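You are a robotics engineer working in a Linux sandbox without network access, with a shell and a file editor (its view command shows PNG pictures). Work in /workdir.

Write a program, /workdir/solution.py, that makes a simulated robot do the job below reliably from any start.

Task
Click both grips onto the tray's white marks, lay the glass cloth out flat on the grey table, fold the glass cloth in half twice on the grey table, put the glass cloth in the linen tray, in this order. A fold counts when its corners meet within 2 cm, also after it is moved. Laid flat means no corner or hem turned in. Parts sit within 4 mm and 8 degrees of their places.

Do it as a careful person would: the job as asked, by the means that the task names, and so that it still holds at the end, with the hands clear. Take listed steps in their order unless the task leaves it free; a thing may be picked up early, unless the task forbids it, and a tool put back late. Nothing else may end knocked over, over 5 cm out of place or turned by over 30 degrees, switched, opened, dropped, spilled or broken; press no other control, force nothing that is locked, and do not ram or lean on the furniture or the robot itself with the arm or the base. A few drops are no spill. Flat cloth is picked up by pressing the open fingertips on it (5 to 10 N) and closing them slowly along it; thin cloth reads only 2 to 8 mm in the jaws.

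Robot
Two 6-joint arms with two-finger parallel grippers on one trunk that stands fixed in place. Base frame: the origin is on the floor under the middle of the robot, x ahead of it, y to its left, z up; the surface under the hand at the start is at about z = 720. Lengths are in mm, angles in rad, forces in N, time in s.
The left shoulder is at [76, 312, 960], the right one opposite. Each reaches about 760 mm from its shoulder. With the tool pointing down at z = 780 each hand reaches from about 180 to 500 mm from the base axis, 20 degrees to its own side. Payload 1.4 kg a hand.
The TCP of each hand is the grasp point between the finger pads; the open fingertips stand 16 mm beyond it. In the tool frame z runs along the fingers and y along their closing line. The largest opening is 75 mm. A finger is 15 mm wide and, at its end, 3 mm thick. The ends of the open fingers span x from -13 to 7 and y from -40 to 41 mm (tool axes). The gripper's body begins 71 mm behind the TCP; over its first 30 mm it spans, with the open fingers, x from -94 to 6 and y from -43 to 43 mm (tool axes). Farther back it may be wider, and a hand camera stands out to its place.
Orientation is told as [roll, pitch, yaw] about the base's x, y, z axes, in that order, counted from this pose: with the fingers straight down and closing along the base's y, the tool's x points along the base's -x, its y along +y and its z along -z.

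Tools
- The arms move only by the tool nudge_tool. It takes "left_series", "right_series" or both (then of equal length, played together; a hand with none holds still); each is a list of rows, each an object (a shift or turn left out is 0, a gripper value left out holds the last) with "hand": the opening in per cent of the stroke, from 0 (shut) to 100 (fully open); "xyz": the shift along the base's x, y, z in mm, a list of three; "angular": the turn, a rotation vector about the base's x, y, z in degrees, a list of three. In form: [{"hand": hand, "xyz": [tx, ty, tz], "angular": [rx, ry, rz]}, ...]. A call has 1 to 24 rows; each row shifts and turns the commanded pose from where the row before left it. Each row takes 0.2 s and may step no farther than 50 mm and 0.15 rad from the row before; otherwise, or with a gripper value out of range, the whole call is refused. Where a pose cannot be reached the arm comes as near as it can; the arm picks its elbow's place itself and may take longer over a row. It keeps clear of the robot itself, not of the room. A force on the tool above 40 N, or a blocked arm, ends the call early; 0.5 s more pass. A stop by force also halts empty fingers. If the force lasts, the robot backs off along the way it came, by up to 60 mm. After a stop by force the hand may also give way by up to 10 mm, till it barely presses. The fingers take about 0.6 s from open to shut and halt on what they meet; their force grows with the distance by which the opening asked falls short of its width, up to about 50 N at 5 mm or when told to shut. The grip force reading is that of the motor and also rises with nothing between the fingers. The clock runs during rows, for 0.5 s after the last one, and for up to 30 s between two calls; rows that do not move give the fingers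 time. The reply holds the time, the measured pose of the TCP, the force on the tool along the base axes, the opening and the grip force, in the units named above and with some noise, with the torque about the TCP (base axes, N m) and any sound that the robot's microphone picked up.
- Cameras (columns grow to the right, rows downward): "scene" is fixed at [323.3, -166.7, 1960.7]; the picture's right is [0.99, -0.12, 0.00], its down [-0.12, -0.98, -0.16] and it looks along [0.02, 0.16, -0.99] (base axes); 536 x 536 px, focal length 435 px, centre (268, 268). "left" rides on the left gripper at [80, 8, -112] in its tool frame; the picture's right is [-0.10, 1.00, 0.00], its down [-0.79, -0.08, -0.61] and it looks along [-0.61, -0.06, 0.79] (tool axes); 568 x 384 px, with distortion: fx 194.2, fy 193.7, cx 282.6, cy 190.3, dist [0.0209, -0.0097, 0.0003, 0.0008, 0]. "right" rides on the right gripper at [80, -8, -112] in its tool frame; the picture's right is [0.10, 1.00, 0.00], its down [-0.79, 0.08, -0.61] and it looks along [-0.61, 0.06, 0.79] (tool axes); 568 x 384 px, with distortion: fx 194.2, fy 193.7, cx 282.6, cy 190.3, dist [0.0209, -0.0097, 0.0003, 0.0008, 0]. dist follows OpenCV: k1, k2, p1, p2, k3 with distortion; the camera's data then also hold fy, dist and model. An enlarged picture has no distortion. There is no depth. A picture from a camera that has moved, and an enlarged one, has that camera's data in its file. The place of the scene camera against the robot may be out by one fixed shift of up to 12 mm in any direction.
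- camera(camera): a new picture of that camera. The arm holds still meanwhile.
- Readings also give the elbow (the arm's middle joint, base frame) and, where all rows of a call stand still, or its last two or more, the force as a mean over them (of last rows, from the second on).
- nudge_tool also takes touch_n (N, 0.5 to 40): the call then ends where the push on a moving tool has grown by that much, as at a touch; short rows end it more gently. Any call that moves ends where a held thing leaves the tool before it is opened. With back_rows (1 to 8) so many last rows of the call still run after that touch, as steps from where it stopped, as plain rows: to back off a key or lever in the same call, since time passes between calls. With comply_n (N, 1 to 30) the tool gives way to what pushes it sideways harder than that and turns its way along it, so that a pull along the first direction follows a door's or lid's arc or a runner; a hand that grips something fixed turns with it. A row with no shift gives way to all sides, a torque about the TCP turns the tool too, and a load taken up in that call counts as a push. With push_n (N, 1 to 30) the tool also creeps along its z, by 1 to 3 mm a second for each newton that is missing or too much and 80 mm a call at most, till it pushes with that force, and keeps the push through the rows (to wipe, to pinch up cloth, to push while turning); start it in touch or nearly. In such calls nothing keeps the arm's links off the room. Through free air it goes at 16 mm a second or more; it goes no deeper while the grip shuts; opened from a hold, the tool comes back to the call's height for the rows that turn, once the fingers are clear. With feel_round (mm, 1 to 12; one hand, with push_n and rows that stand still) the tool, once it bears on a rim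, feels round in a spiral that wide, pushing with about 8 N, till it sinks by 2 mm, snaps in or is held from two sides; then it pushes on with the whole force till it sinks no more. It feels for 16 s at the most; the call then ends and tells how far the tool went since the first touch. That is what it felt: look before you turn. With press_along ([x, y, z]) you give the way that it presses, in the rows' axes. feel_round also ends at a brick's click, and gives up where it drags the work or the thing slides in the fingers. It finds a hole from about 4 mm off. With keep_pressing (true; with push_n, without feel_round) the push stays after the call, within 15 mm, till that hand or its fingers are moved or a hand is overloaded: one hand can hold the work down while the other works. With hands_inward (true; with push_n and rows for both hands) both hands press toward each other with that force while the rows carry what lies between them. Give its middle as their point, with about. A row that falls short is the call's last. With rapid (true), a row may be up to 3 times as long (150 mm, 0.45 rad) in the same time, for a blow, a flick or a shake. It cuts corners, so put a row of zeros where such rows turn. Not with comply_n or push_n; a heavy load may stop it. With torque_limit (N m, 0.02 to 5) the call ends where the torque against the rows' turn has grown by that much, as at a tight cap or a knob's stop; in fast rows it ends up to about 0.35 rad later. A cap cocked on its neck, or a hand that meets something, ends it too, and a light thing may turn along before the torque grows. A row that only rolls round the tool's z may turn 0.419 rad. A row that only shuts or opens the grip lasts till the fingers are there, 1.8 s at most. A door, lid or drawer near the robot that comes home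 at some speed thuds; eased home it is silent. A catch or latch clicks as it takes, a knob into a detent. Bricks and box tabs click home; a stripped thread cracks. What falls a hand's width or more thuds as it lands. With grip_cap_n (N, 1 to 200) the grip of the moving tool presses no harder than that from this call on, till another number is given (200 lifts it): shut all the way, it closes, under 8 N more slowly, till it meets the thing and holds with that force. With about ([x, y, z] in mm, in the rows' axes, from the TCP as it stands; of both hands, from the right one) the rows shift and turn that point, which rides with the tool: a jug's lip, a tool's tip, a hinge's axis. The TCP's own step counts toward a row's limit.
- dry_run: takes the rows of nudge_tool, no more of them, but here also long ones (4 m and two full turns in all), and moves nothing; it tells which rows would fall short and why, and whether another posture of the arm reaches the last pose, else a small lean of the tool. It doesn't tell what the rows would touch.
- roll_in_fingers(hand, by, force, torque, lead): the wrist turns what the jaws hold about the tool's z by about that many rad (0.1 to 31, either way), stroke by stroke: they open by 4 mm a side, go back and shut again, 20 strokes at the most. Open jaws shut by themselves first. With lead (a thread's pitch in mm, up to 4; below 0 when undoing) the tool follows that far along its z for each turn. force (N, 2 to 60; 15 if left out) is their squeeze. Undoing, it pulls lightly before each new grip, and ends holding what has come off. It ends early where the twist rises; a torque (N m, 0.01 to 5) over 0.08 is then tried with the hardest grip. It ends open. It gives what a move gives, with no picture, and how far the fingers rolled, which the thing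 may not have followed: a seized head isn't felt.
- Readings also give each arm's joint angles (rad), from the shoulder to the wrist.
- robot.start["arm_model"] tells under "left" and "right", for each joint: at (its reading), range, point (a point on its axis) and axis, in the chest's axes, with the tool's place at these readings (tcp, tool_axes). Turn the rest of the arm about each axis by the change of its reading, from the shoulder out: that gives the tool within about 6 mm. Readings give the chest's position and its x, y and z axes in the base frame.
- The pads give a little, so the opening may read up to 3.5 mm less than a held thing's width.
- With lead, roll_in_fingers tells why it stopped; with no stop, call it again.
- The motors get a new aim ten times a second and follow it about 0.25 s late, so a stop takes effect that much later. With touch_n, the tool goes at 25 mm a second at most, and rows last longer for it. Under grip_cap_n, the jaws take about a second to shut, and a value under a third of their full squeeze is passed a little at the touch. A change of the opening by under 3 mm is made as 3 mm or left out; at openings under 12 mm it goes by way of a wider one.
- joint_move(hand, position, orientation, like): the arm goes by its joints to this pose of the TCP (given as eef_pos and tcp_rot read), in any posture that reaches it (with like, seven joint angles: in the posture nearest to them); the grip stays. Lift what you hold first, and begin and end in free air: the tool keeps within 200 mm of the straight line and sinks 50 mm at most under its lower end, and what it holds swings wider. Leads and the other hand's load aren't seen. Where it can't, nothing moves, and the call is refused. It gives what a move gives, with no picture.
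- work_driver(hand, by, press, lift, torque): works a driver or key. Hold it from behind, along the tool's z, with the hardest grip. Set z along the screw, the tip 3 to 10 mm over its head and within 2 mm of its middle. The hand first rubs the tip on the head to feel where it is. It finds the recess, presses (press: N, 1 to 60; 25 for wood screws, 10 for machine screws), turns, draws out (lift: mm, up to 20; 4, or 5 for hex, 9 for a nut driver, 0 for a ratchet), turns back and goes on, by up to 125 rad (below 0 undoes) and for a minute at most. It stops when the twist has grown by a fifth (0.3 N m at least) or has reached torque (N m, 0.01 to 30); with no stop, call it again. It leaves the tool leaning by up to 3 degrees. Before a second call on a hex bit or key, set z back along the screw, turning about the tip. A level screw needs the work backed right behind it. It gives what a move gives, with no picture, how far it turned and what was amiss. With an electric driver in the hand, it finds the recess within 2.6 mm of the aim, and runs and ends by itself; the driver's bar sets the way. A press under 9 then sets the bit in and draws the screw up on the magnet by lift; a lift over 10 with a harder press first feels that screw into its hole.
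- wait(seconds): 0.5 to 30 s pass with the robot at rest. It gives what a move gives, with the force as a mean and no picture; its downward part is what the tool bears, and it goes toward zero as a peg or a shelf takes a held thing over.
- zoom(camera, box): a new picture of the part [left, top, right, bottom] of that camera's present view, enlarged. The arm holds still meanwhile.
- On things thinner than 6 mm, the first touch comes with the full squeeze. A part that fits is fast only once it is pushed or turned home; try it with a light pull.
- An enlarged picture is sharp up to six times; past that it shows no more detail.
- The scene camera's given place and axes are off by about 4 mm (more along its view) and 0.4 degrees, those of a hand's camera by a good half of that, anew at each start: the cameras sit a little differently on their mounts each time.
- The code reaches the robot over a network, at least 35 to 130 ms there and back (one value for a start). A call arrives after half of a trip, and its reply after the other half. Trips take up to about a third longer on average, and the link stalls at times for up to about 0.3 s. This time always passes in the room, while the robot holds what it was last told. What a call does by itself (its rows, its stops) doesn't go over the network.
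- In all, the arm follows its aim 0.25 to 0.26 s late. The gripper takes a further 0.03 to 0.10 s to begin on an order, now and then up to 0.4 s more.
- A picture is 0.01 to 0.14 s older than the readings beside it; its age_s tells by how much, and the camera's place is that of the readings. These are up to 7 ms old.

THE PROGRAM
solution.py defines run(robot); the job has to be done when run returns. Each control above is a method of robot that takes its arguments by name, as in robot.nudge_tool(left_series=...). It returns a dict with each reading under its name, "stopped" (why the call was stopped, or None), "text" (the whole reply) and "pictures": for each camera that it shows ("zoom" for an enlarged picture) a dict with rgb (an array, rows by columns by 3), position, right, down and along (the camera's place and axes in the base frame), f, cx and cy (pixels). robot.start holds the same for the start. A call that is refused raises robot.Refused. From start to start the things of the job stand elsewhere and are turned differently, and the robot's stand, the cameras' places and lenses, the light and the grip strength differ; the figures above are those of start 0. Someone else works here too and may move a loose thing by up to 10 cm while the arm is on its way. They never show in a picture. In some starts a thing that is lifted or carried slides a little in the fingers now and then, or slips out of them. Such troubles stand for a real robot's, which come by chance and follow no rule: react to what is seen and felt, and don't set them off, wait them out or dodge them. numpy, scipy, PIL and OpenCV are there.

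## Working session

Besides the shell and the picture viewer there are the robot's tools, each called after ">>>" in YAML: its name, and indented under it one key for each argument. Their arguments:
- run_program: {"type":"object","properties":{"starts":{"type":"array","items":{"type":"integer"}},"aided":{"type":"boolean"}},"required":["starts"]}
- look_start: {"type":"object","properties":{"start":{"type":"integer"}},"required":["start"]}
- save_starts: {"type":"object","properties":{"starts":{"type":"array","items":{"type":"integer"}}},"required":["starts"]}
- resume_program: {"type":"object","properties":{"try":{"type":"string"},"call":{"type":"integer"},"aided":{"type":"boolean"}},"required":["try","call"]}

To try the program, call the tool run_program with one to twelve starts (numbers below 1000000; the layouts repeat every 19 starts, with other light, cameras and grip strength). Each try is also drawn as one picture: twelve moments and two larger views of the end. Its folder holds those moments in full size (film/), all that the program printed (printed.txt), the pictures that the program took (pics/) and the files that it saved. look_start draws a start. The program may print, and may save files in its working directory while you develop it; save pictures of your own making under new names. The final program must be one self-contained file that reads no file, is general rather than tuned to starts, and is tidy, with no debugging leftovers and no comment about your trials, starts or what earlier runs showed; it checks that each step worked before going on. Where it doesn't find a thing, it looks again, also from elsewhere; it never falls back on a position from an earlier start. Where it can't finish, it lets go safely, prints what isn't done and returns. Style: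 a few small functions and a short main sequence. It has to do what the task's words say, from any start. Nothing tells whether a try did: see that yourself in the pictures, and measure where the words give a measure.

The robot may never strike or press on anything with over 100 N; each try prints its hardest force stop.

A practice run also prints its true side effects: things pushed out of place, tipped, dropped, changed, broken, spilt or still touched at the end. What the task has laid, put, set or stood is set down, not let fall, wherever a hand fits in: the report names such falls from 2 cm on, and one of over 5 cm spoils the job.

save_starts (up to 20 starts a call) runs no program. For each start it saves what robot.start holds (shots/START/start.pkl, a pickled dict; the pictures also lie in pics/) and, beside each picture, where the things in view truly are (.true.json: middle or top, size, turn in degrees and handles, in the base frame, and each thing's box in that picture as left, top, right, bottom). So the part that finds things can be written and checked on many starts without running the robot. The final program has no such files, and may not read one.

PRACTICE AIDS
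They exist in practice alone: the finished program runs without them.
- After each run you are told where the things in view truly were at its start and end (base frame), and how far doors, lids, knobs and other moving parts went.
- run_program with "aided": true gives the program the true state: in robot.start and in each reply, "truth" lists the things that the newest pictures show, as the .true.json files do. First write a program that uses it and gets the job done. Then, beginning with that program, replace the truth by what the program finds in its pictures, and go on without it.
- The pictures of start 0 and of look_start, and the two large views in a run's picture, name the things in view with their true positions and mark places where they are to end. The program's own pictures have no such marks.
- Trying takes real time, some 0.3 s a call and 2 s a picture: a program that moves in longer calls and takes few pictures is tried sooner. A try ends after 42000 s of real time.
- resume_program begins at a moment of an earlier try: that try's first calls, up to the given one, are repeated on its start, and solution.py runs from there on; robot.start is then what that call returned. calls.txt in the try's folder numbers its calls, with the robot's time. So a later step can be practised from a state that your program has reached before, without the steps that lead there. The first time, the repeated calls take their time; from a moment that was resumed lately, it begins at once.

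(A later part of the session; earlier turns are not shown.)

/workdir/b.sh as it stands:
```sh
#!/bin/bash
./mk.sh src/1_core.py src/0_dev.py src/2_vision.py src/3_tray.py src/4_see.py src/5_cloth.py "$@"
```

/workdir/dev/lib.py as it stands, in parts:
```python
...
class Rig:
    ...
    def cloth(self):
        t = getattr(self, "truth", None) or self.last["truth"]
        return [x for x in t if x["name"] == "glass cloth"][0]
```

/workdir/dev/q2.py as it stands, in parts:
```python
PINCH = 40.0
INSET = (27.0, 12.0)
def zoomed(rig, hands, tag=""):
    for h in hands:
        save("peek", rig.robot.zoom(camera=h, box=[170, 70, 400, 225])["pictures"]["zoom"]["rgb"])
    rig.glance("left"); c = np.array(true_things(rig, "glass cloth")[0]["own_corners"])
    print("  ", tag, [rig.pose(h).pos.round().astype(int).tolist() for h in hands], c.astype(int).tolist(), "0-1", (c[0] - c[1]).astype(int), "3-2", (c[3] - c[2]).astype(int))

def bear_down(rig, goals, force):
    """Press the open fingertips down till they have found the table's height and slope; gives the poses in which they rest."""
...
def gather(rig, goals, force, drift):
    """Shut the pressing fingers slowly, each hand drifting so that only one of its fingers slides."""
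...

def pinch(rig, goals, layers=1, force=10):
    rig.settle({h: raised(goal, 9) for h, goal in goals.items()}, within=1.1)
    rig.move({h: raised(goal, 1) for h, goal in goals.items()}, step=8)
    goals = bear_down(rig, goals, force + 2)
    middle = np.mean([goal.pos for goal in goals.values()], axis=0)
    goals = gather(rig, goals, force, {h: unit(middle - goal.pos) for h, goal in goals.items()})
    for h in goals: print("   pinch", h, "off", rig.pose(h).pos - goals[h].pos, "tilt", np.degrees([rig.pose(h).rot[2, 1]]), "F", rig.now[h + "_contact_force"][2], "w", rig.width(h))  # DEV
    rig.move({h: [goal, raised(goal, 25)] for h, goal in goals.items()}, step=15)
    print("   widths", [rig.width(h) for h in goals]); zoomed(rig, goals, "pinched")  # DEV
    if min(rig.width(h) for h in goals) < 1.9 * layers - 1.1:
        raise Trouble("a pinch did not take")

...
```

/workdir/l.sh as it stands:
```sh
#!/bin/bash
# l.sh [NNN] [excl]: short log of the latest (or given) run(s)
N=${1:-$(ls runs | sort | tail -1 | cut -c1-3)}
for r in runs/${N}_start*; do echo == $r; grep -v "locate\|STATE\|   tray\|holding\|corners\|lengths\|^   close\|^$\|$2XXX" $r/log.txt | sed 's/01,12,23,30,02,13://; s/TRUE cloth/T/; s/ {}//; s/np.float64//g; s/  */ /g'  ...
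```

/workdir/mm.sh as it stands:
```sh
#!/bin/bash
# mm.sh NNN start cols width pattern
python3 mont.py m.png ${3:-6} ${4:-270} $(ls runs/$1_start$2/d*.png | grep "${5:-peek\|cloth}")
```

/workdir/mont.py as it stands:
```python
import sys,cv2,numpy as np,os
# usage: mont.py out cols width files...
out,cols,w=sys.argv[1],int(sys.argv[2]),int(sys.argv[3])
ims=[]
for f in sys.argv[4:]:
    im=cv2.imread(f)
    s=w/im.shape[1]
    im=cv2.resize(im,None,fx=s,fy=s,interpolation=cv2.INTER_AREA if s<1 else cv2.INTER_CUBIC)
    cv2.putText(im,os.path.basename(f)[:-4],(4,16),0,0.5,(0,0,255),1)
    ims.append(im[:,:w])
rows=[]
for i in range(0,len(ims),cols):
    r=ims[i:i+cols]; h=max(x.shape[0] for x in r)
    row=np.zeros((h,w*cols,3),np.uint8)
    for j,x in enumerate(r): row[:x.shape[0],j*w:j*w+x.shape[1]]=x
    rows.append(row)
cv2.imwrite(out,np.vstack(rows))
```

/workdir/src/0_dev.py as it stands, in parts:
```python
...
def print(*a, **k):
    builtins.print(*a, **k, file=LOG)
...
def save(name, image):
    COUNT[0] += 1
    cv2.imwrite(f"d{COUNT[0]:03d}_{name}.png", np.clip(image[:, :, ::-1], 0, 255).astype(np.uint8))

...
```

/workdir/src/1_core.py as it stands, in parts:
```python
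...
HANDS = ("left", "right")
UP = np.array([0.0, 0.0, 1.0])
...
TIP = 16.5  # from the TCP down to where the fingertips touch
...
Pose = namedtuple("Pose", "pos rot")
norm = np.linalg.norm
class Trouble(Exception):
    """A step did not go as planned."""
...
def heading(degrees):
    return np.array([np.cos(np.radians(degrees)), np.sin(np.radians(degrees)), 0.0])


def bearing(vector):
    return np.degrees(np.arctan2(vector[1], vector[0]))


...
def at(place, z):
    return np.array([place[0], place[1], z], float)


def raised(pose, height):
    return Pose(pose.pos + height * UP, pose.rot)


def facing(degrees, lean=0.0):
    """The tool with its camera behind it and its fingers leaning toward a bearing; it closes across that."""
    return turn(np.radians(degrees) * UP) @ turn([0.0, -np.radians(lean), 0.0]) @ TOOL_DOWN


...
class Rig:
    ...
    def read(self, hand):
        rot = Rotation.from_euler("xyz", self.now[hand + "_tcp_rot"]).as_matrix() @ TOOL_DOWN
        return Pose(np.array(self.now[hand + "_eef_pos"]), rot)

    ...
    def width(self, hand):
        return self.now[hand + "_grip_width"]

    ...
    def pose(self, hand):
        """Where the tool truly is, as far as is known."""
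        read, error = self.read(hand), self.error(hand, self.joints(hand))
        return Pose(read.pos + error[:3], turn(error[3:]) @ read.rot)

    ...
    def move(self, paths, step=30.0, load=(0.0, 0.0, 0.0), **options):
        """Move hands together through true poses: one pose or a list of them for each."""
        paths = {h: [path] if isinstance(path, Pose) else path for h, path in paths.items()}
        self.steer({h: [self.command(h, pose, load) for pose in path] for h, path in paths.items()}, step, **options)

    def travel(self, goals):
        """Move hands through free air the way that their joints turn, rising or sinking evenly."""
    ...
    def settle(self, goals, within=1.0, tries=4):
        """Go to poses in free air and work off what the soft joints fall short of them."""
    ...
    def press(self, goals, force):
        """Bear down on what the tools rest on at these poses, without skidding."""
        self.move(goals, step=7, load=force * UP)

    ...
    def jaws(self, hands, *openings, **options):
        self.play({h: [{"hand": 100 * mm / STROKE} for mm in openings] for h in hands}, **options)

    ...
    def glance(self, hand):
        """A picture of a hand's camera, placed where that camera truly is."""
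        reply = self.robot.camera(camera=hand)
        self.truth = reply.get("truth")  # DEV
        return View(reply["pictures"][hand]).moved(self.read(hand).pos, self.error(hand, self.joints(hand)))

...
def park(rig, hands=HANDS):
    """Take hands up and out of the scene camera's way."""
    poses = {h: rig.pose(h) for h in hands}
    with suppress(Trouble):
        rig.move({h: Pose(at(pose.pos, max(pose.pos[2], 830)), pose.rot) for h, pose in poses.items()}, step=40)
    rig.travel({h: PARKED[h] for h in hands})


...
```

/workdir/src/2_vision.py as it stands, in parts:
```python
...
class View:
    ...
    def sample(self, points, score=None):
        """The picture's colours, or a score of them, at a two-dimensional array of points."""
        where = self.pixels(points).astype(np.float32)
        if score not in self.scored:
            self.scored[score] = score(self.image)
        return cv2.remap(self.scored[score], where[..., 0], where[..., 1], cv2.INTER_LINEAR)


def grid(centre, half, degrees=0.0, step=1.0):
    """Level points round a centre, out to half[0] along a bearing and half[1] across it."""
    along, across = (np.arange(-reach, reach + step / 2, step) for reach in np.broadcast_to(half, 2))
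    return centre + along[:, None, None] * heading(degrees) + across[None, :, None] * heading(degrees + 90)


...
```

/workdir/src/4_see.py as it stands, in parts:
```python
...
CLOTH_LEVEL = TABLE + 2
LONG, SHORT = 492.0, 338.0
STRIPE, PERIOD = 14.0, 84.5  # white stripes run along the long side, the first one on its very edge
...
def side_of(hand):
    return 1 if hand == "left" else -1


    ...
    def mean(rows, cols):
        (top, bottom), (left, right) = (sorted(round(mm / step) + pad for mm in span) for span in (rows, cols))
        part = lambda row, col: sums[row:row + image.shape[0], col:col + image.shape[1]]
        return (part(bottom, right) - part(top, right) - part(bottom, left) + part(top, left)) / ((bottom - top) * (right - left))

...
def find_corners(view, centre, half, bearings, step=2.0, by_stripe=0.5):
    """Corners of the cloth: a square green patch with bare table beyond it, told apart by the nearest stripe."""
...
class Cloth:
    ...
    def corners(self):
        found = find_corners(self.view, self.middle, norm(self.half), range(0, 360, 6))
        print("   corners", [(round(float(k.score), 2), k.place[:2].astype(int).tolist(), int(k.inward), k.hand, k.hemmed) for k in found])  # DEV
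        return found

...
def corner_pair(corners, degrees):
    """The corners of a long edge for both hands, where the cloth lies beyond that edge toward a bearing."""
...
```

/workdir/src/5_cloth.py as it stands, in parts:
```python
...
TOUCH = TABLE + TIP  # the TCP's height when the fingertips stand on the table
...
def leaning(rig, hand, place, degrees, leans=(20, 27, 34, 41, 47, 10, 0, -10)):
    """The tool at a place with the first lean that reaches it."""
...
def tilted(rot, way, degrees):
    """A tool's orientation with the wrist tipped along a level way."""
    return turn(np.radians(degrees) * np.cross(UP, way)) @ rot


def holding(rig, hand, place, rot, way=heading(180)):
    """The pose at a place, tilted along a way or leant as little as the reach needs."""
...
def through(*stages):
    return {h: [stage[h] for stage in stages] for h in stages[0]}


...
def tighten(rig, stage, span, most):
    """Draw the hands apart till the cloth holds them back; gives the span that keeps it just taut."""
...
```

View /workdir/m.png

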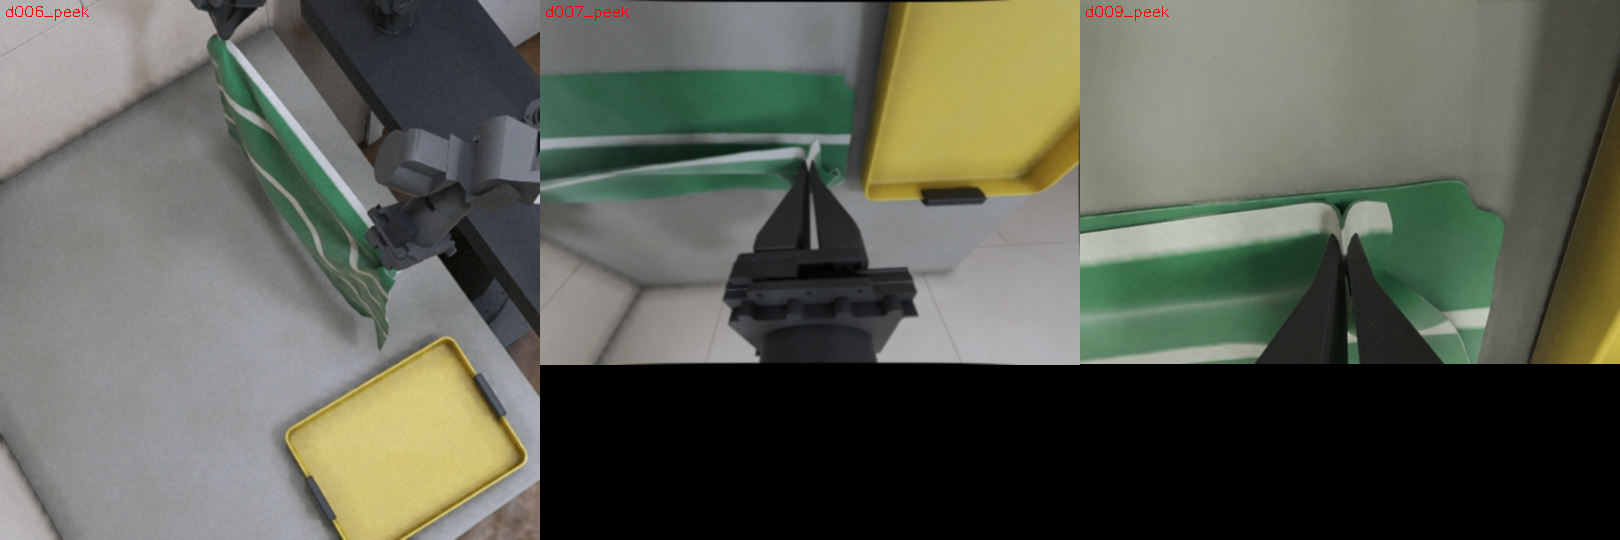

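```bash
cd /workdir && python3 - <<'E'
s = open("dev/q2.py").read()
head = s[s.index("def zoomed"):s.index("def pinch(rig")]
open("dev/q3.py", "w").write('''PINCH = 40.0
DEEP = 52.0  # from a corner along its diagonal to the inner finger
''' + head + '''
def pinch(rig, goals, inward, layers=1, force=10):
    rig.settle({h: raised(goal, 9) for h, goal in goals.items()}, within=1.1)
    rig.move({h: raised(goal, 1) for h, goal in goals.items()}, step=8)
    goals = gather(rig, bear_down(rig, goals, force + 2), force, inward)
    for h in goals: print("   pinch", h, "off", rig.pose(h).pos - goals[h].pos, "tilt", np.degrees([rig.pose(h).rot[2, 1]]), "F", rig.now[h + "_contact_force"][2], "w", rig.width(h))  # DEV
    rig.move({h: [goal, raised(goal, 25)] for h, goal in goals.items()}, step=15)
    print("   widths", [rig.width(h) for h in goals]); zoomed(rig, goals, "pinched")  # DEV
    if min(rig.width(h) for h in goals) < 1.9 * layers - 1.1:
        raise Trouble("a pinch did not take")

def diagonal(corner):
    return heading(corner.inward - 45 * side_of(corner.hand))

def corner_pose(rig, hand, corner, deep=None):
    return leaning(rig, hand, at(corner.place + (deep or DEEP - PINCH / 2) * diagonal(corner), TOUCH), corner.inward + 45 * side_of(corner.hand), (10, 0, 20, 27, 34, 41))

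def pinch_corners(rig, corners):
    """Pinch a corner with each of the given hands, after a close look at it."""
    rig.jaws(list(corners), PINCH)
    above = {h: corner_pose(rig, h, corner) for h, corner in corners.items()}
    rig.travel({h: raised(pose, 90) for h, pose in above.items()})
    rig.move({h: raised(pose, 50) for h, pose in above.items()})
    found = {}
    for hand, corner in corners.items():
        view = rig.glance(hand)
        seen = find_corners(view, corner.place, 90, corner.inward + np.arange(-12, 13, 3), step=1.0, by_stripe=0)
        print("   near", hand, [(round(float(k.score), 2), (k.place - corner.place)[:2].round(1).tolist(), int(k.inward), k.hand, k.hemmed) for k in seen]); save("peek", view.image)  # DEV
        seen = [other for other in seen if other[3:] == corner[3:] and norm(other.place - corner.place) < 30]
        if not seen:
            raise Trouble("the corner is no longer there")
        found[hand] = seen[0]
    pinch(rig, {h: corner_pose(rig, h, corner) for h, corner in found.items()}, {h: diagonal(corner) for h, corner in found.items()})

def release(rig, goals, outward, force=4):
    rig.move({h: raised(goal, 1) for h, goal in goals.items()}, step=8)
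    rig.press(goals, force); zoomed(rig, goals, "down")
    openings = np.array([14, 22, 30, 38, 42])
    ends = {h: Pose(goal.pos + 20 * outward[h], goal.rot) for h, goal in goals.items()}
    rig.move({h: [Pose(goal.pos + (w - 2) / 2 * outward[h], goal.rot) for w in openings] for h, goal in goals.items()}, load=force * UP, openings=openings)
    zoomed(rig, goals, "opened")
    rig.move({h: [end, raised(end, 50)] for h, end in ends.items()}, step=12)
    park(rig, list(goals))

def lay_fold(rig, cloth, middle):
    held = corner_pair(cloth.corners(), 0)
    pinch_corners(rig, held)
    def both(x, height, pitch, span):
        return {h: holding(rig, h, np.array([x, middle + side_of(h) * span / 2, TOUCH + height]), tilted(facing(45 * side_of(h)), heading(180), pitch)) for h in HANDS}
    span = LONG - 1.414 * DEEP - 20
    rig.move(through(both(390, 170, 10, span), both(400, 320, 25, span), both(350, 320, 25, span)), step=22)
    span = tighten(rig, lambda span: both(350, 320, 25, span), span, LONG - 20)
    zoomed(rig, [], "hang"); save("peek", rig.look((450, middle), 400).image)
    rig.move(through(both(355, 305, 25, span), both(420, 262, 25, span)), step=15); zoomed(rig, [], "touch")
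    rig.move(through(both(550, 165, 25, span), both(590, 115, 25, span)), step=15); zoomed(rig, [], "away")
    def look(guesses, half):
        free = {}
        for h in HANDS:
            view = rig.glance(h); save("peek", view.image)
            seen = [k for k in find_corners(view, guesses[h], half, np.arange(-18, 19, 3), step=1.0, by_stripe=0) if k.hand == h and k.hemmed != held[h].hemmed]
            print("   free", h, [(round(float(k.score), 2), k.place[:2].round(1).tolist(), int(k.inward), k.hand, k.hemmed) for k in seen])
            free[h] = seen[0].place
        return free
    def over(forward, height):
        line = bearing(free["left"] - free["right"]) - 90
        centre = (free["left"] + free["right"]) / 2 + (DEEP / 1.414 + forward) * heading(line)
        return {h: holding(rig, h, at(centre + side_of(h) * span / 2 * heading(line + 90), TOUCH + height), facing(line + 45 * side_of(h), 10)) for h in HANDS}
    rig.move(through(both(530, 120, 10, span), both(470, 90, 0, span)), step=15)
    free = look({h: np.array([400, middle + side_of(h) * LONG / 2, CLOTH_LEVEL]) for h in HANDS}, 80)
    zoomed(rig, [], "look")
    rig.settle(over(8, 30), within=3, tries=2)
    free = look(free, 40)
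    zoomed(rig, [], "look")
    rig.settle(over(0, 8), within=2, tries=2)
    line = bearing(free["left"] - free["right"]) - 90
    release(rig, over(0, 1), {h: -heading(line - 45 * side_of(h)) for h in HANDS})
''')
E
./x4.py q3 "lambda rig: lay_fold(rig, Cloth(rig), -100)" 064_start3:4 064_start9:4 064_start12:3
```

```text
064_start3 resume at ['188', '216.8', 's', 'nudge_tool']
064_start9 resume at ['215', '290.6', 's', 'nudge_tool']
064_start12 resume at ['164', '196.7', 's', 'nudge_tool']
built
```

>>> resume_program:
  try: "064_start3"
  call: 188
  aided: true

```text
start 3: the program ran to its end; ended at 270 s after 60 calls; force stops 0; side effects: none; picture: runs/070_start3/film.png
truly, at the start (base frame, mm): linen tray middle [454.0, 299.0, 740.0], turned -93.0 degrees; tray grip middle [405.0, 321.0, 736.0], turned -93.0 degrees; tray grip middle [503.0, 276.0, 736.0], turned -93.0 degrees; glass cloth middle [489.0, -218.0, 738.0], its own corners [[434.0, -104.0, 721.0], [576.0, -128.0, 721.0], [482.0, -250.0, 743.0], [325.0, -310.0, 722.0]], 30% lying open; grey table top [597.0, -11.0, 720.0], turned -90.0 degrees; linen tray top [454.0, 299.0, 725.0], turned -3.0 degrees
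truly, at the end (base frame, mm): linen tray middle [441.0, 304.0, 740.0], turned -93.0 degrees; tray grip middle [278.0, 311.0, 759.0], turned -93.0 degrees; tray grip middle [604.0, 296.0, 759.0], turned -93.0 degrees; glass cloth middle [458.0, -91.0, 723.0], its own corners [[355.0, 142.0, 723.0], [337.0, 145.0, 721.0], [402.0, -342.0, 721.0], [445.0, -344.0, 728.0]], 51% lying open; grey table top [597.0, -11.0, 720.0], turned -90.0 degrees; linen tray top [441.0, 304.0, 725.0], turned -3.0 degrees
```

```bash
cd /workdir && ./l.sh; ./mm.sh 070 3 5 330 "peek\|cloth"
```

```text
== runs/070_start3
 T [[321, 140, 721], [645, 135, 721], [651, -353, 721], [333, -339, 721]] 0.96 735.0 [324. 488. 318.3 479.2 593.3 567.5]
 near right [(0.95, [-14.4, -2.3], 3, 'right', True)]
 near left [(0.92, [-4.9, -7.3], -3, 'left', True)]
 felt [((-1.4), (-0.04)), ((2.3), (-0.78))] [14.0, 13.0]
 felt [((-0.5), (0.11)), ((0.2), (-0.01))] [10.0, 13.0]
 pinch right off [-9.1 -6.4 0.1] tilt [-2.5] F 9.0 w 2.0
 pinch left off [-7.4 7.8 -0. ] tilt [2.5] F 13.8 w 2.0
 widths [2.0, 2.0]
 pinched [[343, -307, 761], [350, 91, 761]] [[336, 107, 734], [638, 140, 721], [649, -343, 721], [356, -317, 734]] 0-1 [-302 -33 13] 3-2 [-293 26 13]
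 span 446.472 428.4
 hang [] [[344, 120, 1026], [366, 122, 740], [398, -354, 764], [365, -319, 1035]] 0-1 [-22 -2 286] 3-2 [-33 35 271]
 touch [] [[412, 121, 967], [371, 123, 721], [437, -335, 721], [434, -317, 977]] 0-1 [ 41 -2 246] 3-2 [ -3 18 256]
 away [] [[580, 120, 823], [369, 125, 721], [449, -352, 721], [603, -319, 830]] 0-1 [211 -5 102] 3-2 [154 33 109]
 free left [(0.98, [369.0, 116.8], 3, 'left', False)]
 free right [(0.86, [419.9, -369.9], 12, 'right', False)]
 look [] [[458, 115, 795], [367, 127, 721], [449, -352, 721], [478, -315, 800]] 0-1 [ 91 -12 74] 3-2 [29 37 79]
 free left [(0.96, [367.6, 115.2], 6, 'left', False)]
 free right [(0.79, [421.3, -369.1], 12, 'right', False)]
 look [] [[409, 93, 736], [365, 122, 721], [452, -354, 721], [473, -342, 740]] 0-1 [ 44 -29 15] 3-2 [21 12 19]
 down [[408, 88, 738], [453, -336, 737]] [[393, 97, 721], [365, 123, 721], [448, -357, 721], [469, -343, 726]] 0-1 [ 28 -26 0] 3-2 [21 14 5]
 opened [[403, 98, 739], [450, -350, 739]] [[376, 126, 721], [357, 131, 721], [409, -364, 721], [457, -372, 725]] 0-1 [19 -5 0] 3-2 [48 -8 4]
 T [[355, 142, 723], [337, 145, 721], [402, -342, 721], [445, -344, 728]] 0.51 738.0 [ 18.4 491.3 43.6 494.3 486.3 500.8]
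 box (array([454.8, -98. , 722. ]), [505.6758728027344, 169.1087188720703], -82.60599184036255)
```

View /workdir/m.png

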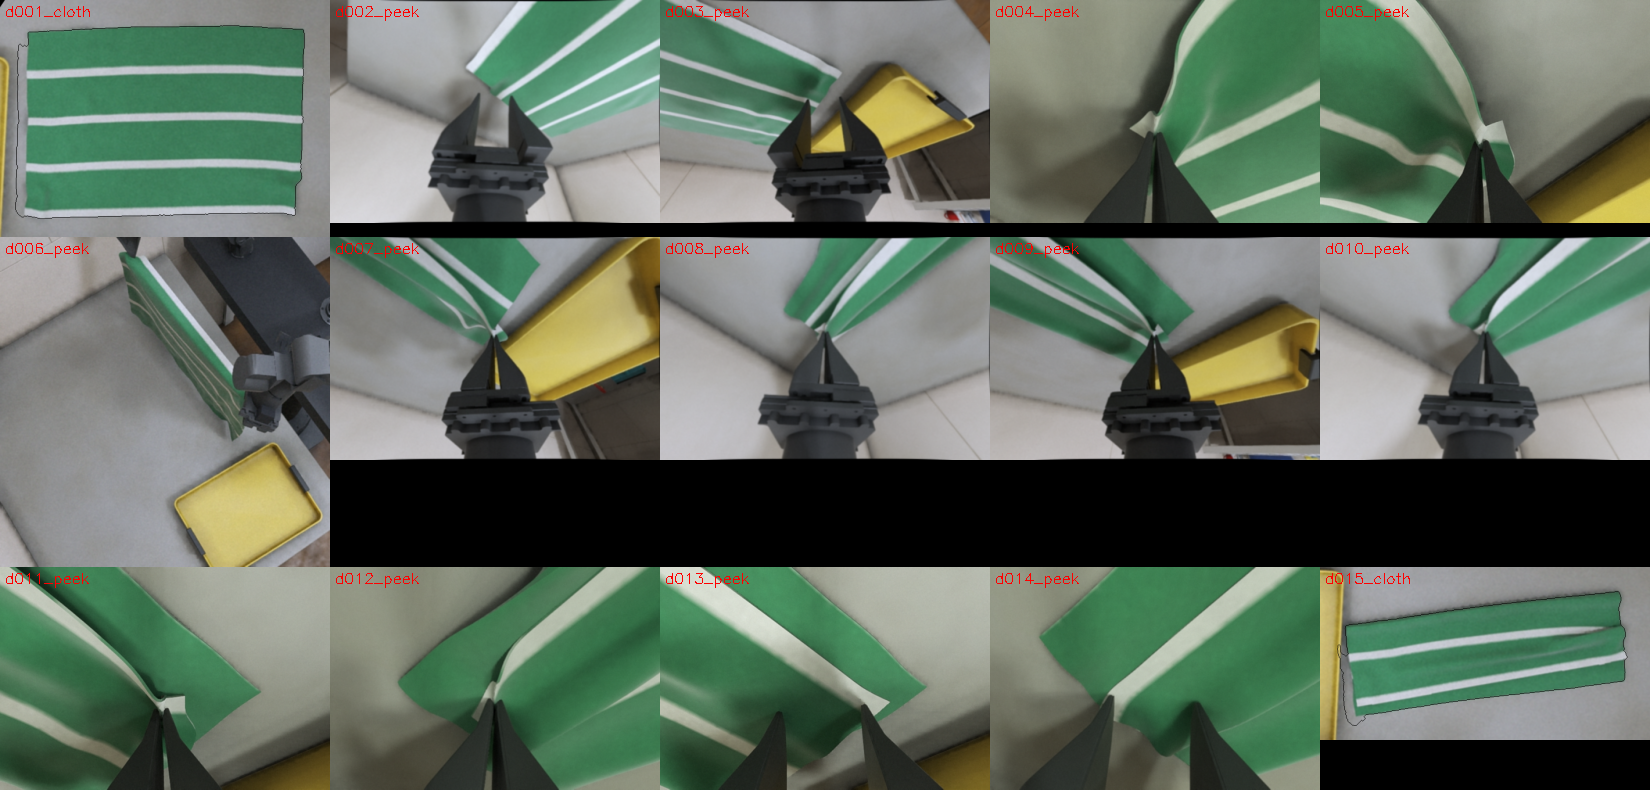

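```bash
cd /workdir && python3 - <<'E'
s = open("dev/q3.py").read()
a, b = s.index("def release("), s.index("def lay_fold(")
s = s[:a] + '''def pinning(goal, inward, opening):
    """The tool with its inner fingertip where the shut fingers stand at a goal, and its outer one off the cloth."""
    rot = tilted(goal.rot, inward, 10)
    inner = rot[:, 1] * np.sign(rot[:, 1] @ inward)
    return Pose(goal.pos + TIP * (goal.rot[:, 2] - rot[:, 2]) - opening / 2 * inner, rot)

def release(rig, goals, inward, force=3):
    stage = lambda opening, height=0: {h: raised(pinning(goal, inward[h], opening), height) for h, goal in goals.items()}
    rig.settle(stage(0, 8), within=1.5, tries=3)
    rig.move(stage(0, 1), step=8)
    rig.press(stage(0), force); zoomed(rig, goals, "down")
    openings = [14, 22, 30, 38, 44]
    rig.move(through(*map(stage, openings)), load=force * UP, openings=openings)
    zoomed(rig, goals, "opened")
    rig.move({h: [raised(rig.pose(h), height) for height in (0, 45)] for h in goals}, step=12)
    park(rig, list(goals))

''' + s[b:]
a, b = s.index("    rig.move(through(both(390, 170"), s.index("    def look(")
s = s[:a] + '''    rig.move(through(both(390, 170, 10, span), both(400, 320, 25, span), both(335, 315, 25, span)), step=22)
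    span = tighten(rig, lambda span: both(335, 315, 25, span), span, LONG - 20)
    zoomed(rig, [], "hang"); save("peek", rig.look((450, middle), 400).image)
    rig.move(through(both(350, 300, 25, span), both(520, 250, 25, span)), step=25); zoomed(rig, [], "touch")
    rig.move(through(both(590, 170, 25, span), both(620, 125, 25, span)), step=15); zoomed(rig, [], "away")
''' + s[b:]
a, b = s.index("    def over(forward"), len(s)
s = s[:a] + '''    def over(forward, height):
        line = bearing(free["left"] - free["right"]) - 90
        inward = {h: heading(line - 45 * side_of(h)) for h in HANDS}
        return {h: holding(rig, h, at(free[h] + DEEP * inward[h] + forward * heading(line), TOUCH + height), facing(line + 45 * side_of(h), 10)) for h in HANDS}
    rig.move(through(both(560, 125, 10, span), both(500, 90, 0, span)), step=15)
    free = look({h: np.array([420, middle + side_of(h) * LONG / 2, CLOTH_LEVEL]) for h in HANDS}, 80)
    zoomed(rig, [], "look")
    rig.settle(over(8, 35), within=3, tries=2)
    free = look(free, 40)
    zoomed(rig, [], "look")
    line = bearing(free["left"] - free["right"]) - 90
    release(rig, over(0, 1), {h: heading(line - 45 * side_of(h)) for h in HANDS})
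'''
open("dev/q3.py", "w").write(s)
E
./x4.py q3 "lambda rig: lay_fold(rig, Cloth(rig), -100)" 064_start3:4 064_start9:4 064_start12:3
```

```text
064_start3 resume at ['188', '216.8', 's', 'nudge_tool']
064_start9 resume at ['215', '290.6', 's', 'nudge_tool']
064_start12 resume at ['164', '196.7', 's', 'nudge_tool']
built
```

>>> resume_program:
  try: "064_start3"
  call: 188
  aided: true

```text
start 3: the program ran to its end; ended at 268 s after 58 calls; force stops 0; side effects: none; picture: runs/071_start3/film.png
truly, at the start (base frame, mm): linen tray middle [454.0, 299.0, 740.0], turned -93.0 degrees; tray grip middle [405.0, 321.0, 736.0], turned -93.0 degrees; tray grip middle [503.0, 276.0, 736.0], turned -93.0 degrees; glass cloth middle [489.0, -218.0, 738.0], its own corners [[434.0, -104.0, 721.0], [576.0, -128.0, 721.0], [482.0, -250.0, 743.0], [325.0, -310.0, 722.0]], 30% lying open; grey table top [597.0, -11.0, 720.0], turned -90.0 degrees; linen tray top [454.0, 299.0, 725.0], turned -3.0 degrees
truly, at the end (base frame, mm): linen tray middle [441.0, 304.0, 740.0], turned -93.0 degrees; tray grip middle [278.0, 311.0, 759.0], turned -93.0 degrees; tray grip middle [604.0, 296.0, 759.0], turned -93.0 degrees; glass cloth middle [526.0, -103.0, 724.0], its own corners [[451.0, 125.0, 723.0], [438.0, 130.0, 721.0], [474.0, -351.0, 721.0], [506.0, -333.0, 723.0]], 45% lying open; grey table top [597.0, -11.0, 720.0], turned -90.0 degrees; linen tray top [441.0, 304.0, 725.0], turned -3.0 degrees
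```

```bash
cd /workdir && ./l.sh; ./mm.sh 071 3 5 330 "peek\|cloth"
```

```text
== runs/071_start3
 T [[321, 140, 721], [645, 135, 721], [651, -353, 721], [333, -339, 721]] 0.96 735.0 [324. 488. 318.3 479.2 593.3 567.5]
 near right [(0.96, [-14.4, -2.3], 3, 'right', True)]
 near left [(0.92, [-4.9, -8.3], -3, 'left', True)]
 felt [((-0.9), (0.65)), ((2.4), (-0.36))] [16.6, 13.7]
 felt [((-0.4), (0.3)), ((0.2), (-0.01))] [12.5, 15.0]
 pinch right off [-11. -7.2 0.3] tilt [-2.9] F 14.1 w 2.0
 pinch left off [-7.7 7.3 -0. ] tilt [2.1] F 14.3 w 1.7
 widths [2.0, 1.7]
 pinched [[340, -303, 759], [354, 90, 759]] [[342, 103, 731], [641, 136, 722], [647, -345, 721], [351, -313, 731]] 0-1 [-299 -33 9] 3-2 [-296 32 10]
 span 446.472 427.5
 hang [] [[336, 115, 1019], [357, 127, 736], [380, -350, 753], [342, -319, 1028]] 0-1 [-21 -12 283] 3-2 [-38 31 275]
 touch [] [[518, 112, 953], [441, 133, 721], [465, -356, 721], [527, -318, 959]] 0-1 [ 77 -21 232] 3-2 [ 62 38 238]
 away [] [[620, 112, 829], [440, 132, 721], [467, -356, 721], [625, -317, 834]] 0-1 [180 -20 108] 3-2 [158 39 113]
 free left [(0.94, [438.7, 124.4], 3, 'left', False), (0.76, [517.7, 99.4], 18, 'left', False)]
 free right [(0.92, [459.9, -358.4], 9, 'right', False)]
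 look [] [[486, 117, 792], [438, 134, 721], [472, -354, 721], [499, -314, 794]] 0-1 [ 48 -17 71] 3-2 [27 40 73]
 free left [(1.0, [439.1, 125.0], 3, 'left', False)]
 free right [(0.94, [460.2, -356.8], 9, 'right', False)]
 look [] [[472, 97, 738], [437, 133, 721], [471, -355, 721], [510, -329, 743]] 0-1 [ 35 -36 17] 3-2 [39 26 22]
 down [[481, 88, 740], [497, -316, 740]] [[462, 102, 722], [434, 134, 721], [471, -355, 721], [502, -331, 726]] 0-1 [ 28 -32 1] 3-2 [31 24 5]
 opened [[469, 99, 742], [488, -327, 742]] [[455, 113, 726], [438, 128, 721], [478, -348, 721], [508, -329, 726]] 0-1 [ 17 -15 5] 3-2 [30 19 5]
 T [[451, 125, 723], [438, 130, 721], [474, -351, 721], [506, -333, 723]] 0.45 746.0 [ 14.1 482.3 36.8 461.3 476.6 468. ]
 box (array([ 522.3, -111.9, 722. ]), [493.9938659667969, 146.671142578125], -87.06790018081665)
```

View /workdir/m.png

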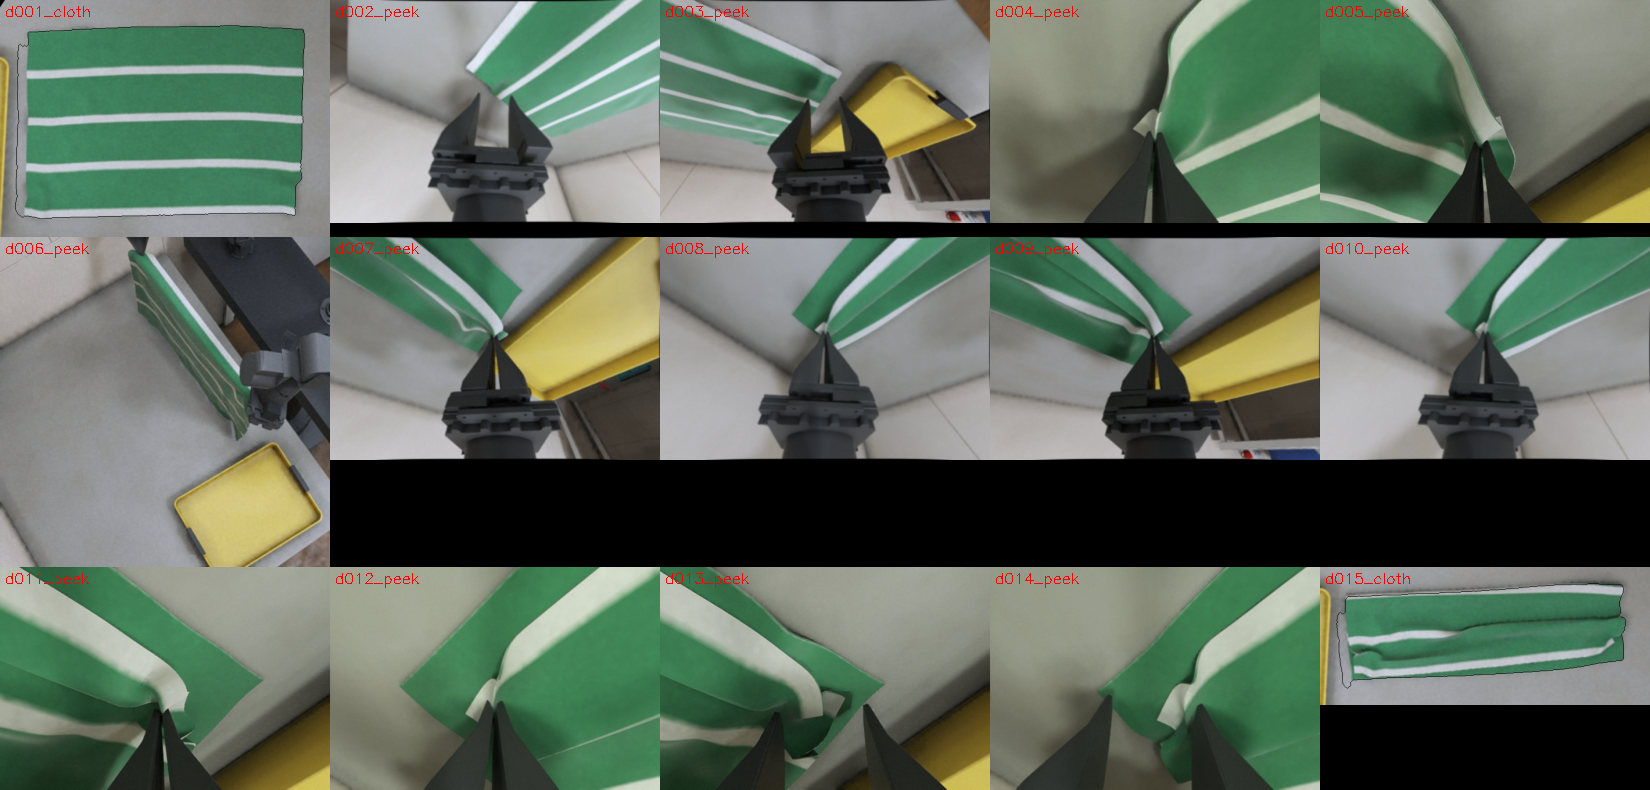

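```bash
cd /workdir && python3 - <<'E'
s = open("dev/q2.py").read()
head = s[:s.index("def release(")]
open("dev/q4.py", "w").write(head + '''
def set_down(rig, goals, force=4):
    rig.settle({h: raised(goal, 8) for h, goal in goals.items()}, within=2, tries=2)
    rig.move({h: raised(goal, 1) for h, goal in goals.items()}, step=8)
    rig.press(goals, force)

def smooth_out(rig, goals, outward, force=4):
    openings = np.array([14, 22, 30, 38, 42])
    rig.move({h: [Pose(goal.pos + (w + 2) / 2 * outward[h], goal.rot) for w in openings] for h, goal in goals.items()}, load=force * UP, openings=openings)
    zoomed(rig, goals, "opened")
    rig.move({h: [raised(rig.pose(h), height) for height in (0, 45)] for h in goals}, step=12)
    park(rig, list(goals))

def hem_gap(view, place, line):
    """How far the lower layer's green edge shows from under the white hem."""
    green = (view.sample(grid(at(place, CLOTH_LEVEL + 1), (45, 8), line, 0.5), greenness) > 0).mean(1) > 0.5
    starts = np.nonzero(green[1:] & ~green[:-1])[0] / 2
    print("      starts", starts - 45)
    return starts[1] - STRIPE - starts[0] if len(starts) > 1 else -6.0

def lay_fold(rig, cloth, middle):
    held = corner_pair(cloth.corners(), 0)
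    pinch_corners(rig, held)
    def both(x, height, pitch, splay, span):
        return {h: holding(rig, h, np.array([x, middle + side_of(h) * span / 2, TOUCH + height]), tilted(facing(splay * side_of(h)), heading(180), pitch)) for h in HANDS}
    span = LONG - 2 * INSET[0] - PINCH - 20
    rig.move(through(both(380, 170, 15, 20, span), both(390, 330, 25, 45, span), both(315, 330, 22, 45, span)), step=22)
    span = tighten(rig, lambda span: both(315, 330, 22, 45, span), span, LONG - 20)
    zoomed(rig, [], "hang"); save("peek", rig.look((450, middle), 400).image)
    rig.move(through(both(330, 315, 22, 45, span), both(520, 255, 25, 45, span)), step=25); zoomed(rig, [], "touch")
    rig.move(through(both(610, 170, 30, 20, span), both(660, 95, 35, 0, span)), step=18); zoomed(rig, [], "away")
    def look(guesses, half):
        free = {}
        for h in HANDS:
            view = rig.glance(h); save("peek", view.image)
            seen = [k for k in find_corners(view, guesses[h], half, np.arange(-18, 19, 3), step=1.0, by_stripe=0) if k.hand == h and k.hemmed != held[h].hemmed]
            print("   free", h, [(round(float(k.score), 2), k.place[:2].round(1).tolist(), int(k.inward), k.hand, k.hemmed) for k in seen])
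            free[h] = seen[0].place
        return free
    rig.move(through(both(580, 85, 20, 0, span), both(500, 70, 5, 0, span)), step=15)
    free = look({h: np.array([430, middle + side_of(h) * LONG / 2, CLOTH_LEVEL]) for h in HANDS}, 80)
    zoomed(rig, [], "look")
    def over(forward, height):
        line = bearing(free["left"] - free["right"]) - 90
        centre = (free["left"] + free["right"]) / 2
        return {h: holding(rig, h, at(centre + (INSET[1] + forward[h]) * heading(line) + side_of(h) * span / 2 * heading(line + 90), TOUCH + height), facing(line, 15)) for h in HANDS}
    rig.settle(over(dict.fromkeys(HANDS, 18), 25), within=3, tries=1)
    free = look(free, 40)
    zoomed(rig, [], "look")
    line = bearing(free["left"] - free["right"]) - 90
    forward = dict.fromkeys(HANDS, 8.0)
    for _ in range(3):
        goals = over(forward, 1)
        set_down(rig, goals); zoomed(rig, goals, "down")
        gaps = {h: hem_gap(rig.glance(h), rig.pose(h).pos - 22 * side_of(h) * heading(line + 90), line) for h in HANDS}
        print("   gaps", gaps)
        if all(0 <= gap < 6 for gap in gaps.values()):
            break
        forward = {h: forward[h] - gaps[h] + 3 for h in HANDS}
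        rig.move({h: raised(goal, 8) for h, goal in goals.items()}, step=8)
    smooth_out(rig, goals, {h: side_of(h) * heading(line + 90) for h in HANDS})
''')
E
./x4.py q4 "lambda rig: lay_fold(rig, Cloth(rig), -100)" 064_start3:4 064_start9:4 064_start12:3
```

```text
064_start3 resume at ['188', '216.8', 's', 'nudge_tool']
064_start9 resume at ['215', '290.6', 's', 'nudge_tool']
064_start12 resume at ['164', '196.7', 's', 'nudge_tool']
built
```

>>> resume_program:
  try: "064_start3"
  call: 188
  aided: true

```text
start 3: the program ran to its end; ended at 280 s after 81 calls; force stops 0; side effects: none; picture: runs/072_start3/film.png
truly, at the start (base frame, mm): linen tray middle [454.0, 299.0, 740.0], turned -93.0 degrees; tray grip middle [405.0, 321.0, 736.0], turned -93.0 degrees; tray grip middle [503.0, 276.0, 736.0], turned -93.0 degrees; glass cloth middle [489.0, -218.0, 738.0], its own corners [[434.0, -104.0, 721.0], [576.0, -128.0, 721.0], [482.0, -250.0, 743.0], [325.0, -310.0, 722.0]], 30% lying open; grey table top [597.0, -11.0, 720.0], turned -90.0 degrees; linen tray top [454.0, 299.0, 725.0], turned -3.0 degrees
truly, at the end (base frame, mm): linen tray middle [441.0, 305.0, 740.0], turned -93.0 degrees; tray grip middle [278.0, 312.0, 759.0], turned -93.0 degrees; tray grip middle [604.0, 297.0, 759.0], turned -92.0 degrees; glass cloth middle [540.0, -83.0, 723.0], its own corners [[507.0, 165.0, 723.0], [505.0, 174.0, 721.0], [426.0, -311.0, 721.0], [456.0, -304.0, 723.0]], 49% lying open; grey table top [597.0, -11.0, 720.0], turned -90.0 degrees; linen tray top [441.0, 305.0, 725.0], turned -3.0 degrees
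```

```bash
cd /workdir && ./l.sh "" felt; ./mm.sh 072 3 6 270 "peek\|cloth"
```

```text
== runs/072_start3
 T [[321, 140, 721], [645, 135, 721], [651, -353, 721], [333, -339, 721]] 0.96 735.0 [324. 488. 318.3 479.2 593.3 567.5]
 felt [((-1.2), (0.27)), ((2.2), (-0.28))] [13.2, 13.0]
 felt [((-0.3), (0.4)), ((0.3), (-0.02))] [9.8, 14.4]
 pinch right off [ 0.7 -2.2 0.1] tilt [-0.7] F 8.6 w 1.7
 pinch left off [-0.1 5.2 0.2] tilt [1.3] F 12.7 w 2.2
 widths [1.7, 2.2]
 pinched [[318, -293, 761], [326, 83, 760]] [[316, 101, 728], [640, 135, 721], [645, -355, 721], [344, -299, 724]] 0-1 [-324 -34 7] 3-2 [-301 56 3]
 span 414.0 396.7
 hang [] [[313, 94, 1035], [349, 162, 774], [349, -320, 742], [327, -303, 1042]] 0-1 [-36 -68 261] 3-2 [-22 17 300]
 touch [] [[516, 93, 959], [500, 170, 721], [453, -318, 721], [532, -301, 966]] 0-1 [ 16 -77 238] 3-2 [ 79 17 245]
 away [] [[662, 110, 795], [499, 168, 721], [455, -318, 721], [687, -300, 809]] 0-1 [163 -58 74] 3-2 [232 18 88]
 free left [(0.97, [502.2, 157.4], -9, 'left', False)]
 free right [(0.95, [435.6, -325.8], -3, 'right', False)]
 look [] [[486, 110, 772], [499, 168, 721], [455, -318, 721], [518, -303, 772]] 0-1 [-13 -58 51] 3-2 [63 15 51]
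 free left [(0.97, [502.7, 157.8], -6, 'left', False)]
 free right [(0.94, [435.2, -323.2], -3, 'right', False)]
 look [] [[518, 125, 730], [499, 168, 721], [455, -318, 721], [495, -295, 729]] 0-1 [ 19 -43 9] 3-2 [40 23 8]
 down [[516, 112, 739], [461, -282, 738]] [[510, 135, 722], [499, 168, 721], [451, -313, 721], [486, -297, 722]] 0-1 [ 11 -33 1] 3-2 [35 16 1]
 starts [-20.5 8.5]
 starts [-32. -2.5]
 gaps {'left': (15.0), 'right': (15.5)}
 down [[504, 114, 739], [445, -281, 737]] [[498, 137, 722], [499, 168, 721], [435, -310, 721], [471, -296, 722]] 0-1 [ -1 -31 1] 3-2 [36 14 1]
 starts [7.]
 starts [-30.5 -2.5]
 gaps {'left': -6.0, 'right': (14.0)}
 down [[513, 112, 739], [436, -279, 737]] [[506, 136, 722], [504, 168, 721], [424, -308, 721], [461, -295, 722]] 0-1 [ 2 -32 1] 3-2 [37 13 1]
 starts [-15. 6.5]
 starts [-30. -2.]
 gaps {'left': (7.5), 'right': (14.0)}
 opened [[516, 133, 738], [429, -302, 737]] [[512, 169, 722], [505, 174, 721], [427, -313, 721], [458, -305, 723]] 0-1 [ 7 -5 1] 3-2 [31 8 2]
 T [[507, 165, 723], [505, 174, 721], [426, -311, 721], [456, -304, 723]] 0.49 741.0 [ 9.4 491.4 30.9 471.8 482.8 480.5]
 box (array([544.2, -88.8, 722. ]), [502.9109802246094, 169.12757873535156], 81.22726440429688)
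```

View /workdir/m.png

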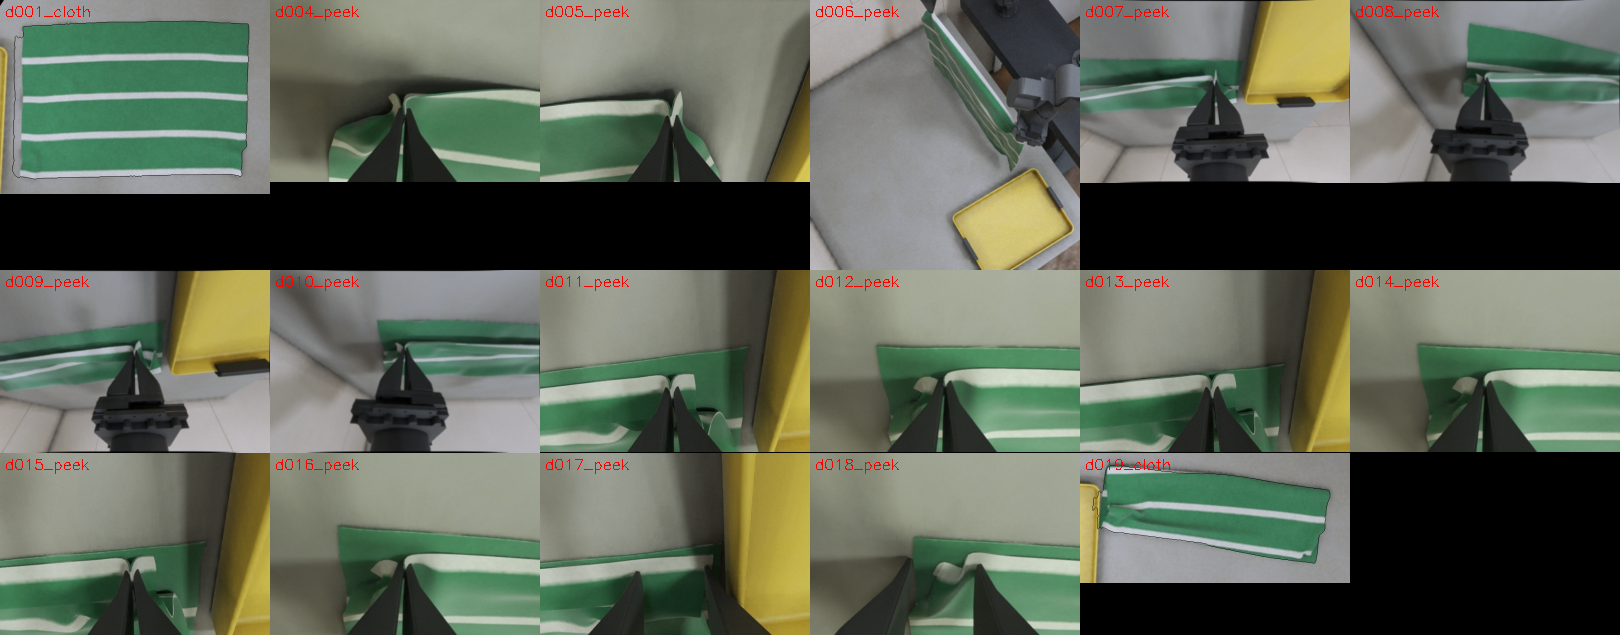

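```bash
cd /workdir && python3 - <<'E'
s = open("dev/q4.py").read()
s = s.replace("rig.settle(over(dict.fromkeys(HANDS, 18), 25), within=3, tries=1)", "rig.move(over(dict.fromkeys(HANDS, -8), 55), step=15)")
s = s.replace("forward = dict.fromkeys(HANDS, 8.0)", "forward = dict.fromkeys(HANDS, 0.0)")
s = s.replace("rig.move({h: raised(goal, 8) for h, goal in goals.items()}, step=8)\n    smooth", "rig.move(through({h: raised(goal, 30) for h, goal in goals.items()}, over({h: forward[h] - 8 for h in HANDS}, 55)), step=15)\n    smooth")
s = s.replace("if all(0 <= gap < 6 for gap in gaps.values()):", "if all(0 <= gap < 8 for gap in gaps.values()) or _ == 2:")
s = s.replace("both(500, 70, 5, 0, span)", "both(510, 75, 3, 0, span)")
open("dev/q4.py", "w").write(s)
E
./x4.py q4 "lambda rig: lay_fold(rig, Cloth(rig), min(-60, find_tray(rig).right_edge() - 310))" 064_start3:4 064_start9:4 064_start12:3
```

```text
064_start3 resume at ['188', '216.8', 's', 'nudge_tool']
064_start9 resume at ['215', '290.6', 's', 'nudge_tool']
064_start12 resume at ['164', '196.7', 's', 'nudge_tool']
built
```

>>> resume_program:
  try: "064_start9"
  call: 215
  aided: true

```text
start 9: the program ran to its end; ended at 361 s after 81 calls; force stops 0; side effects: none; picture: runs/073_start9/film.png
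truly, at the start (base frame, mm): linen tray middle [505.0, 218.0, 740.0], turned -92.0 degrees; tray grip middle [456.0, 240.0, 736.0], turned -92.0 degrees; tray grip middle [555.0, 196.0, 736.0], turned -92.0 degrees; glass cloth middle [539.0, -318.0, 738.0], its own corners [[484.0, -204.0, 721.0], [626.0, -228.0, 721.0], [532.0, -350.0, 743.0], [375.0, -410.0, 722.0]], 30% lying open; grey table top [647.0, -111.0, 720.0], turned -90.0 degrees; linen tray top [505.0, 218.0, 725.0], turned -2.0 degrees
truly, at the end (base frame, mm): linen tray middle [504.0, 224.0, 740.0], turned -91.0 degrees; tray grip middle [341.0, 228.0, 759.0], turned -92.0 degrees; tray grip middle [667.0, 220.0, 759.0], turned -92.0 degrees; glass cloth middle [583.0, -203.0, 724.0], its own corners [[511.0, 41.0, 722.0], [512.0, 43.0, 721.0], [516.0, -455.0, 721.0], [522.0, -450.0, 724.0]], 47% lying open; grey table top [647.0, -111.0, 720.0], turned -90.0 degrees; linen tray top [504.0, 224.0, 725.0], turned -1.0 degrees
```

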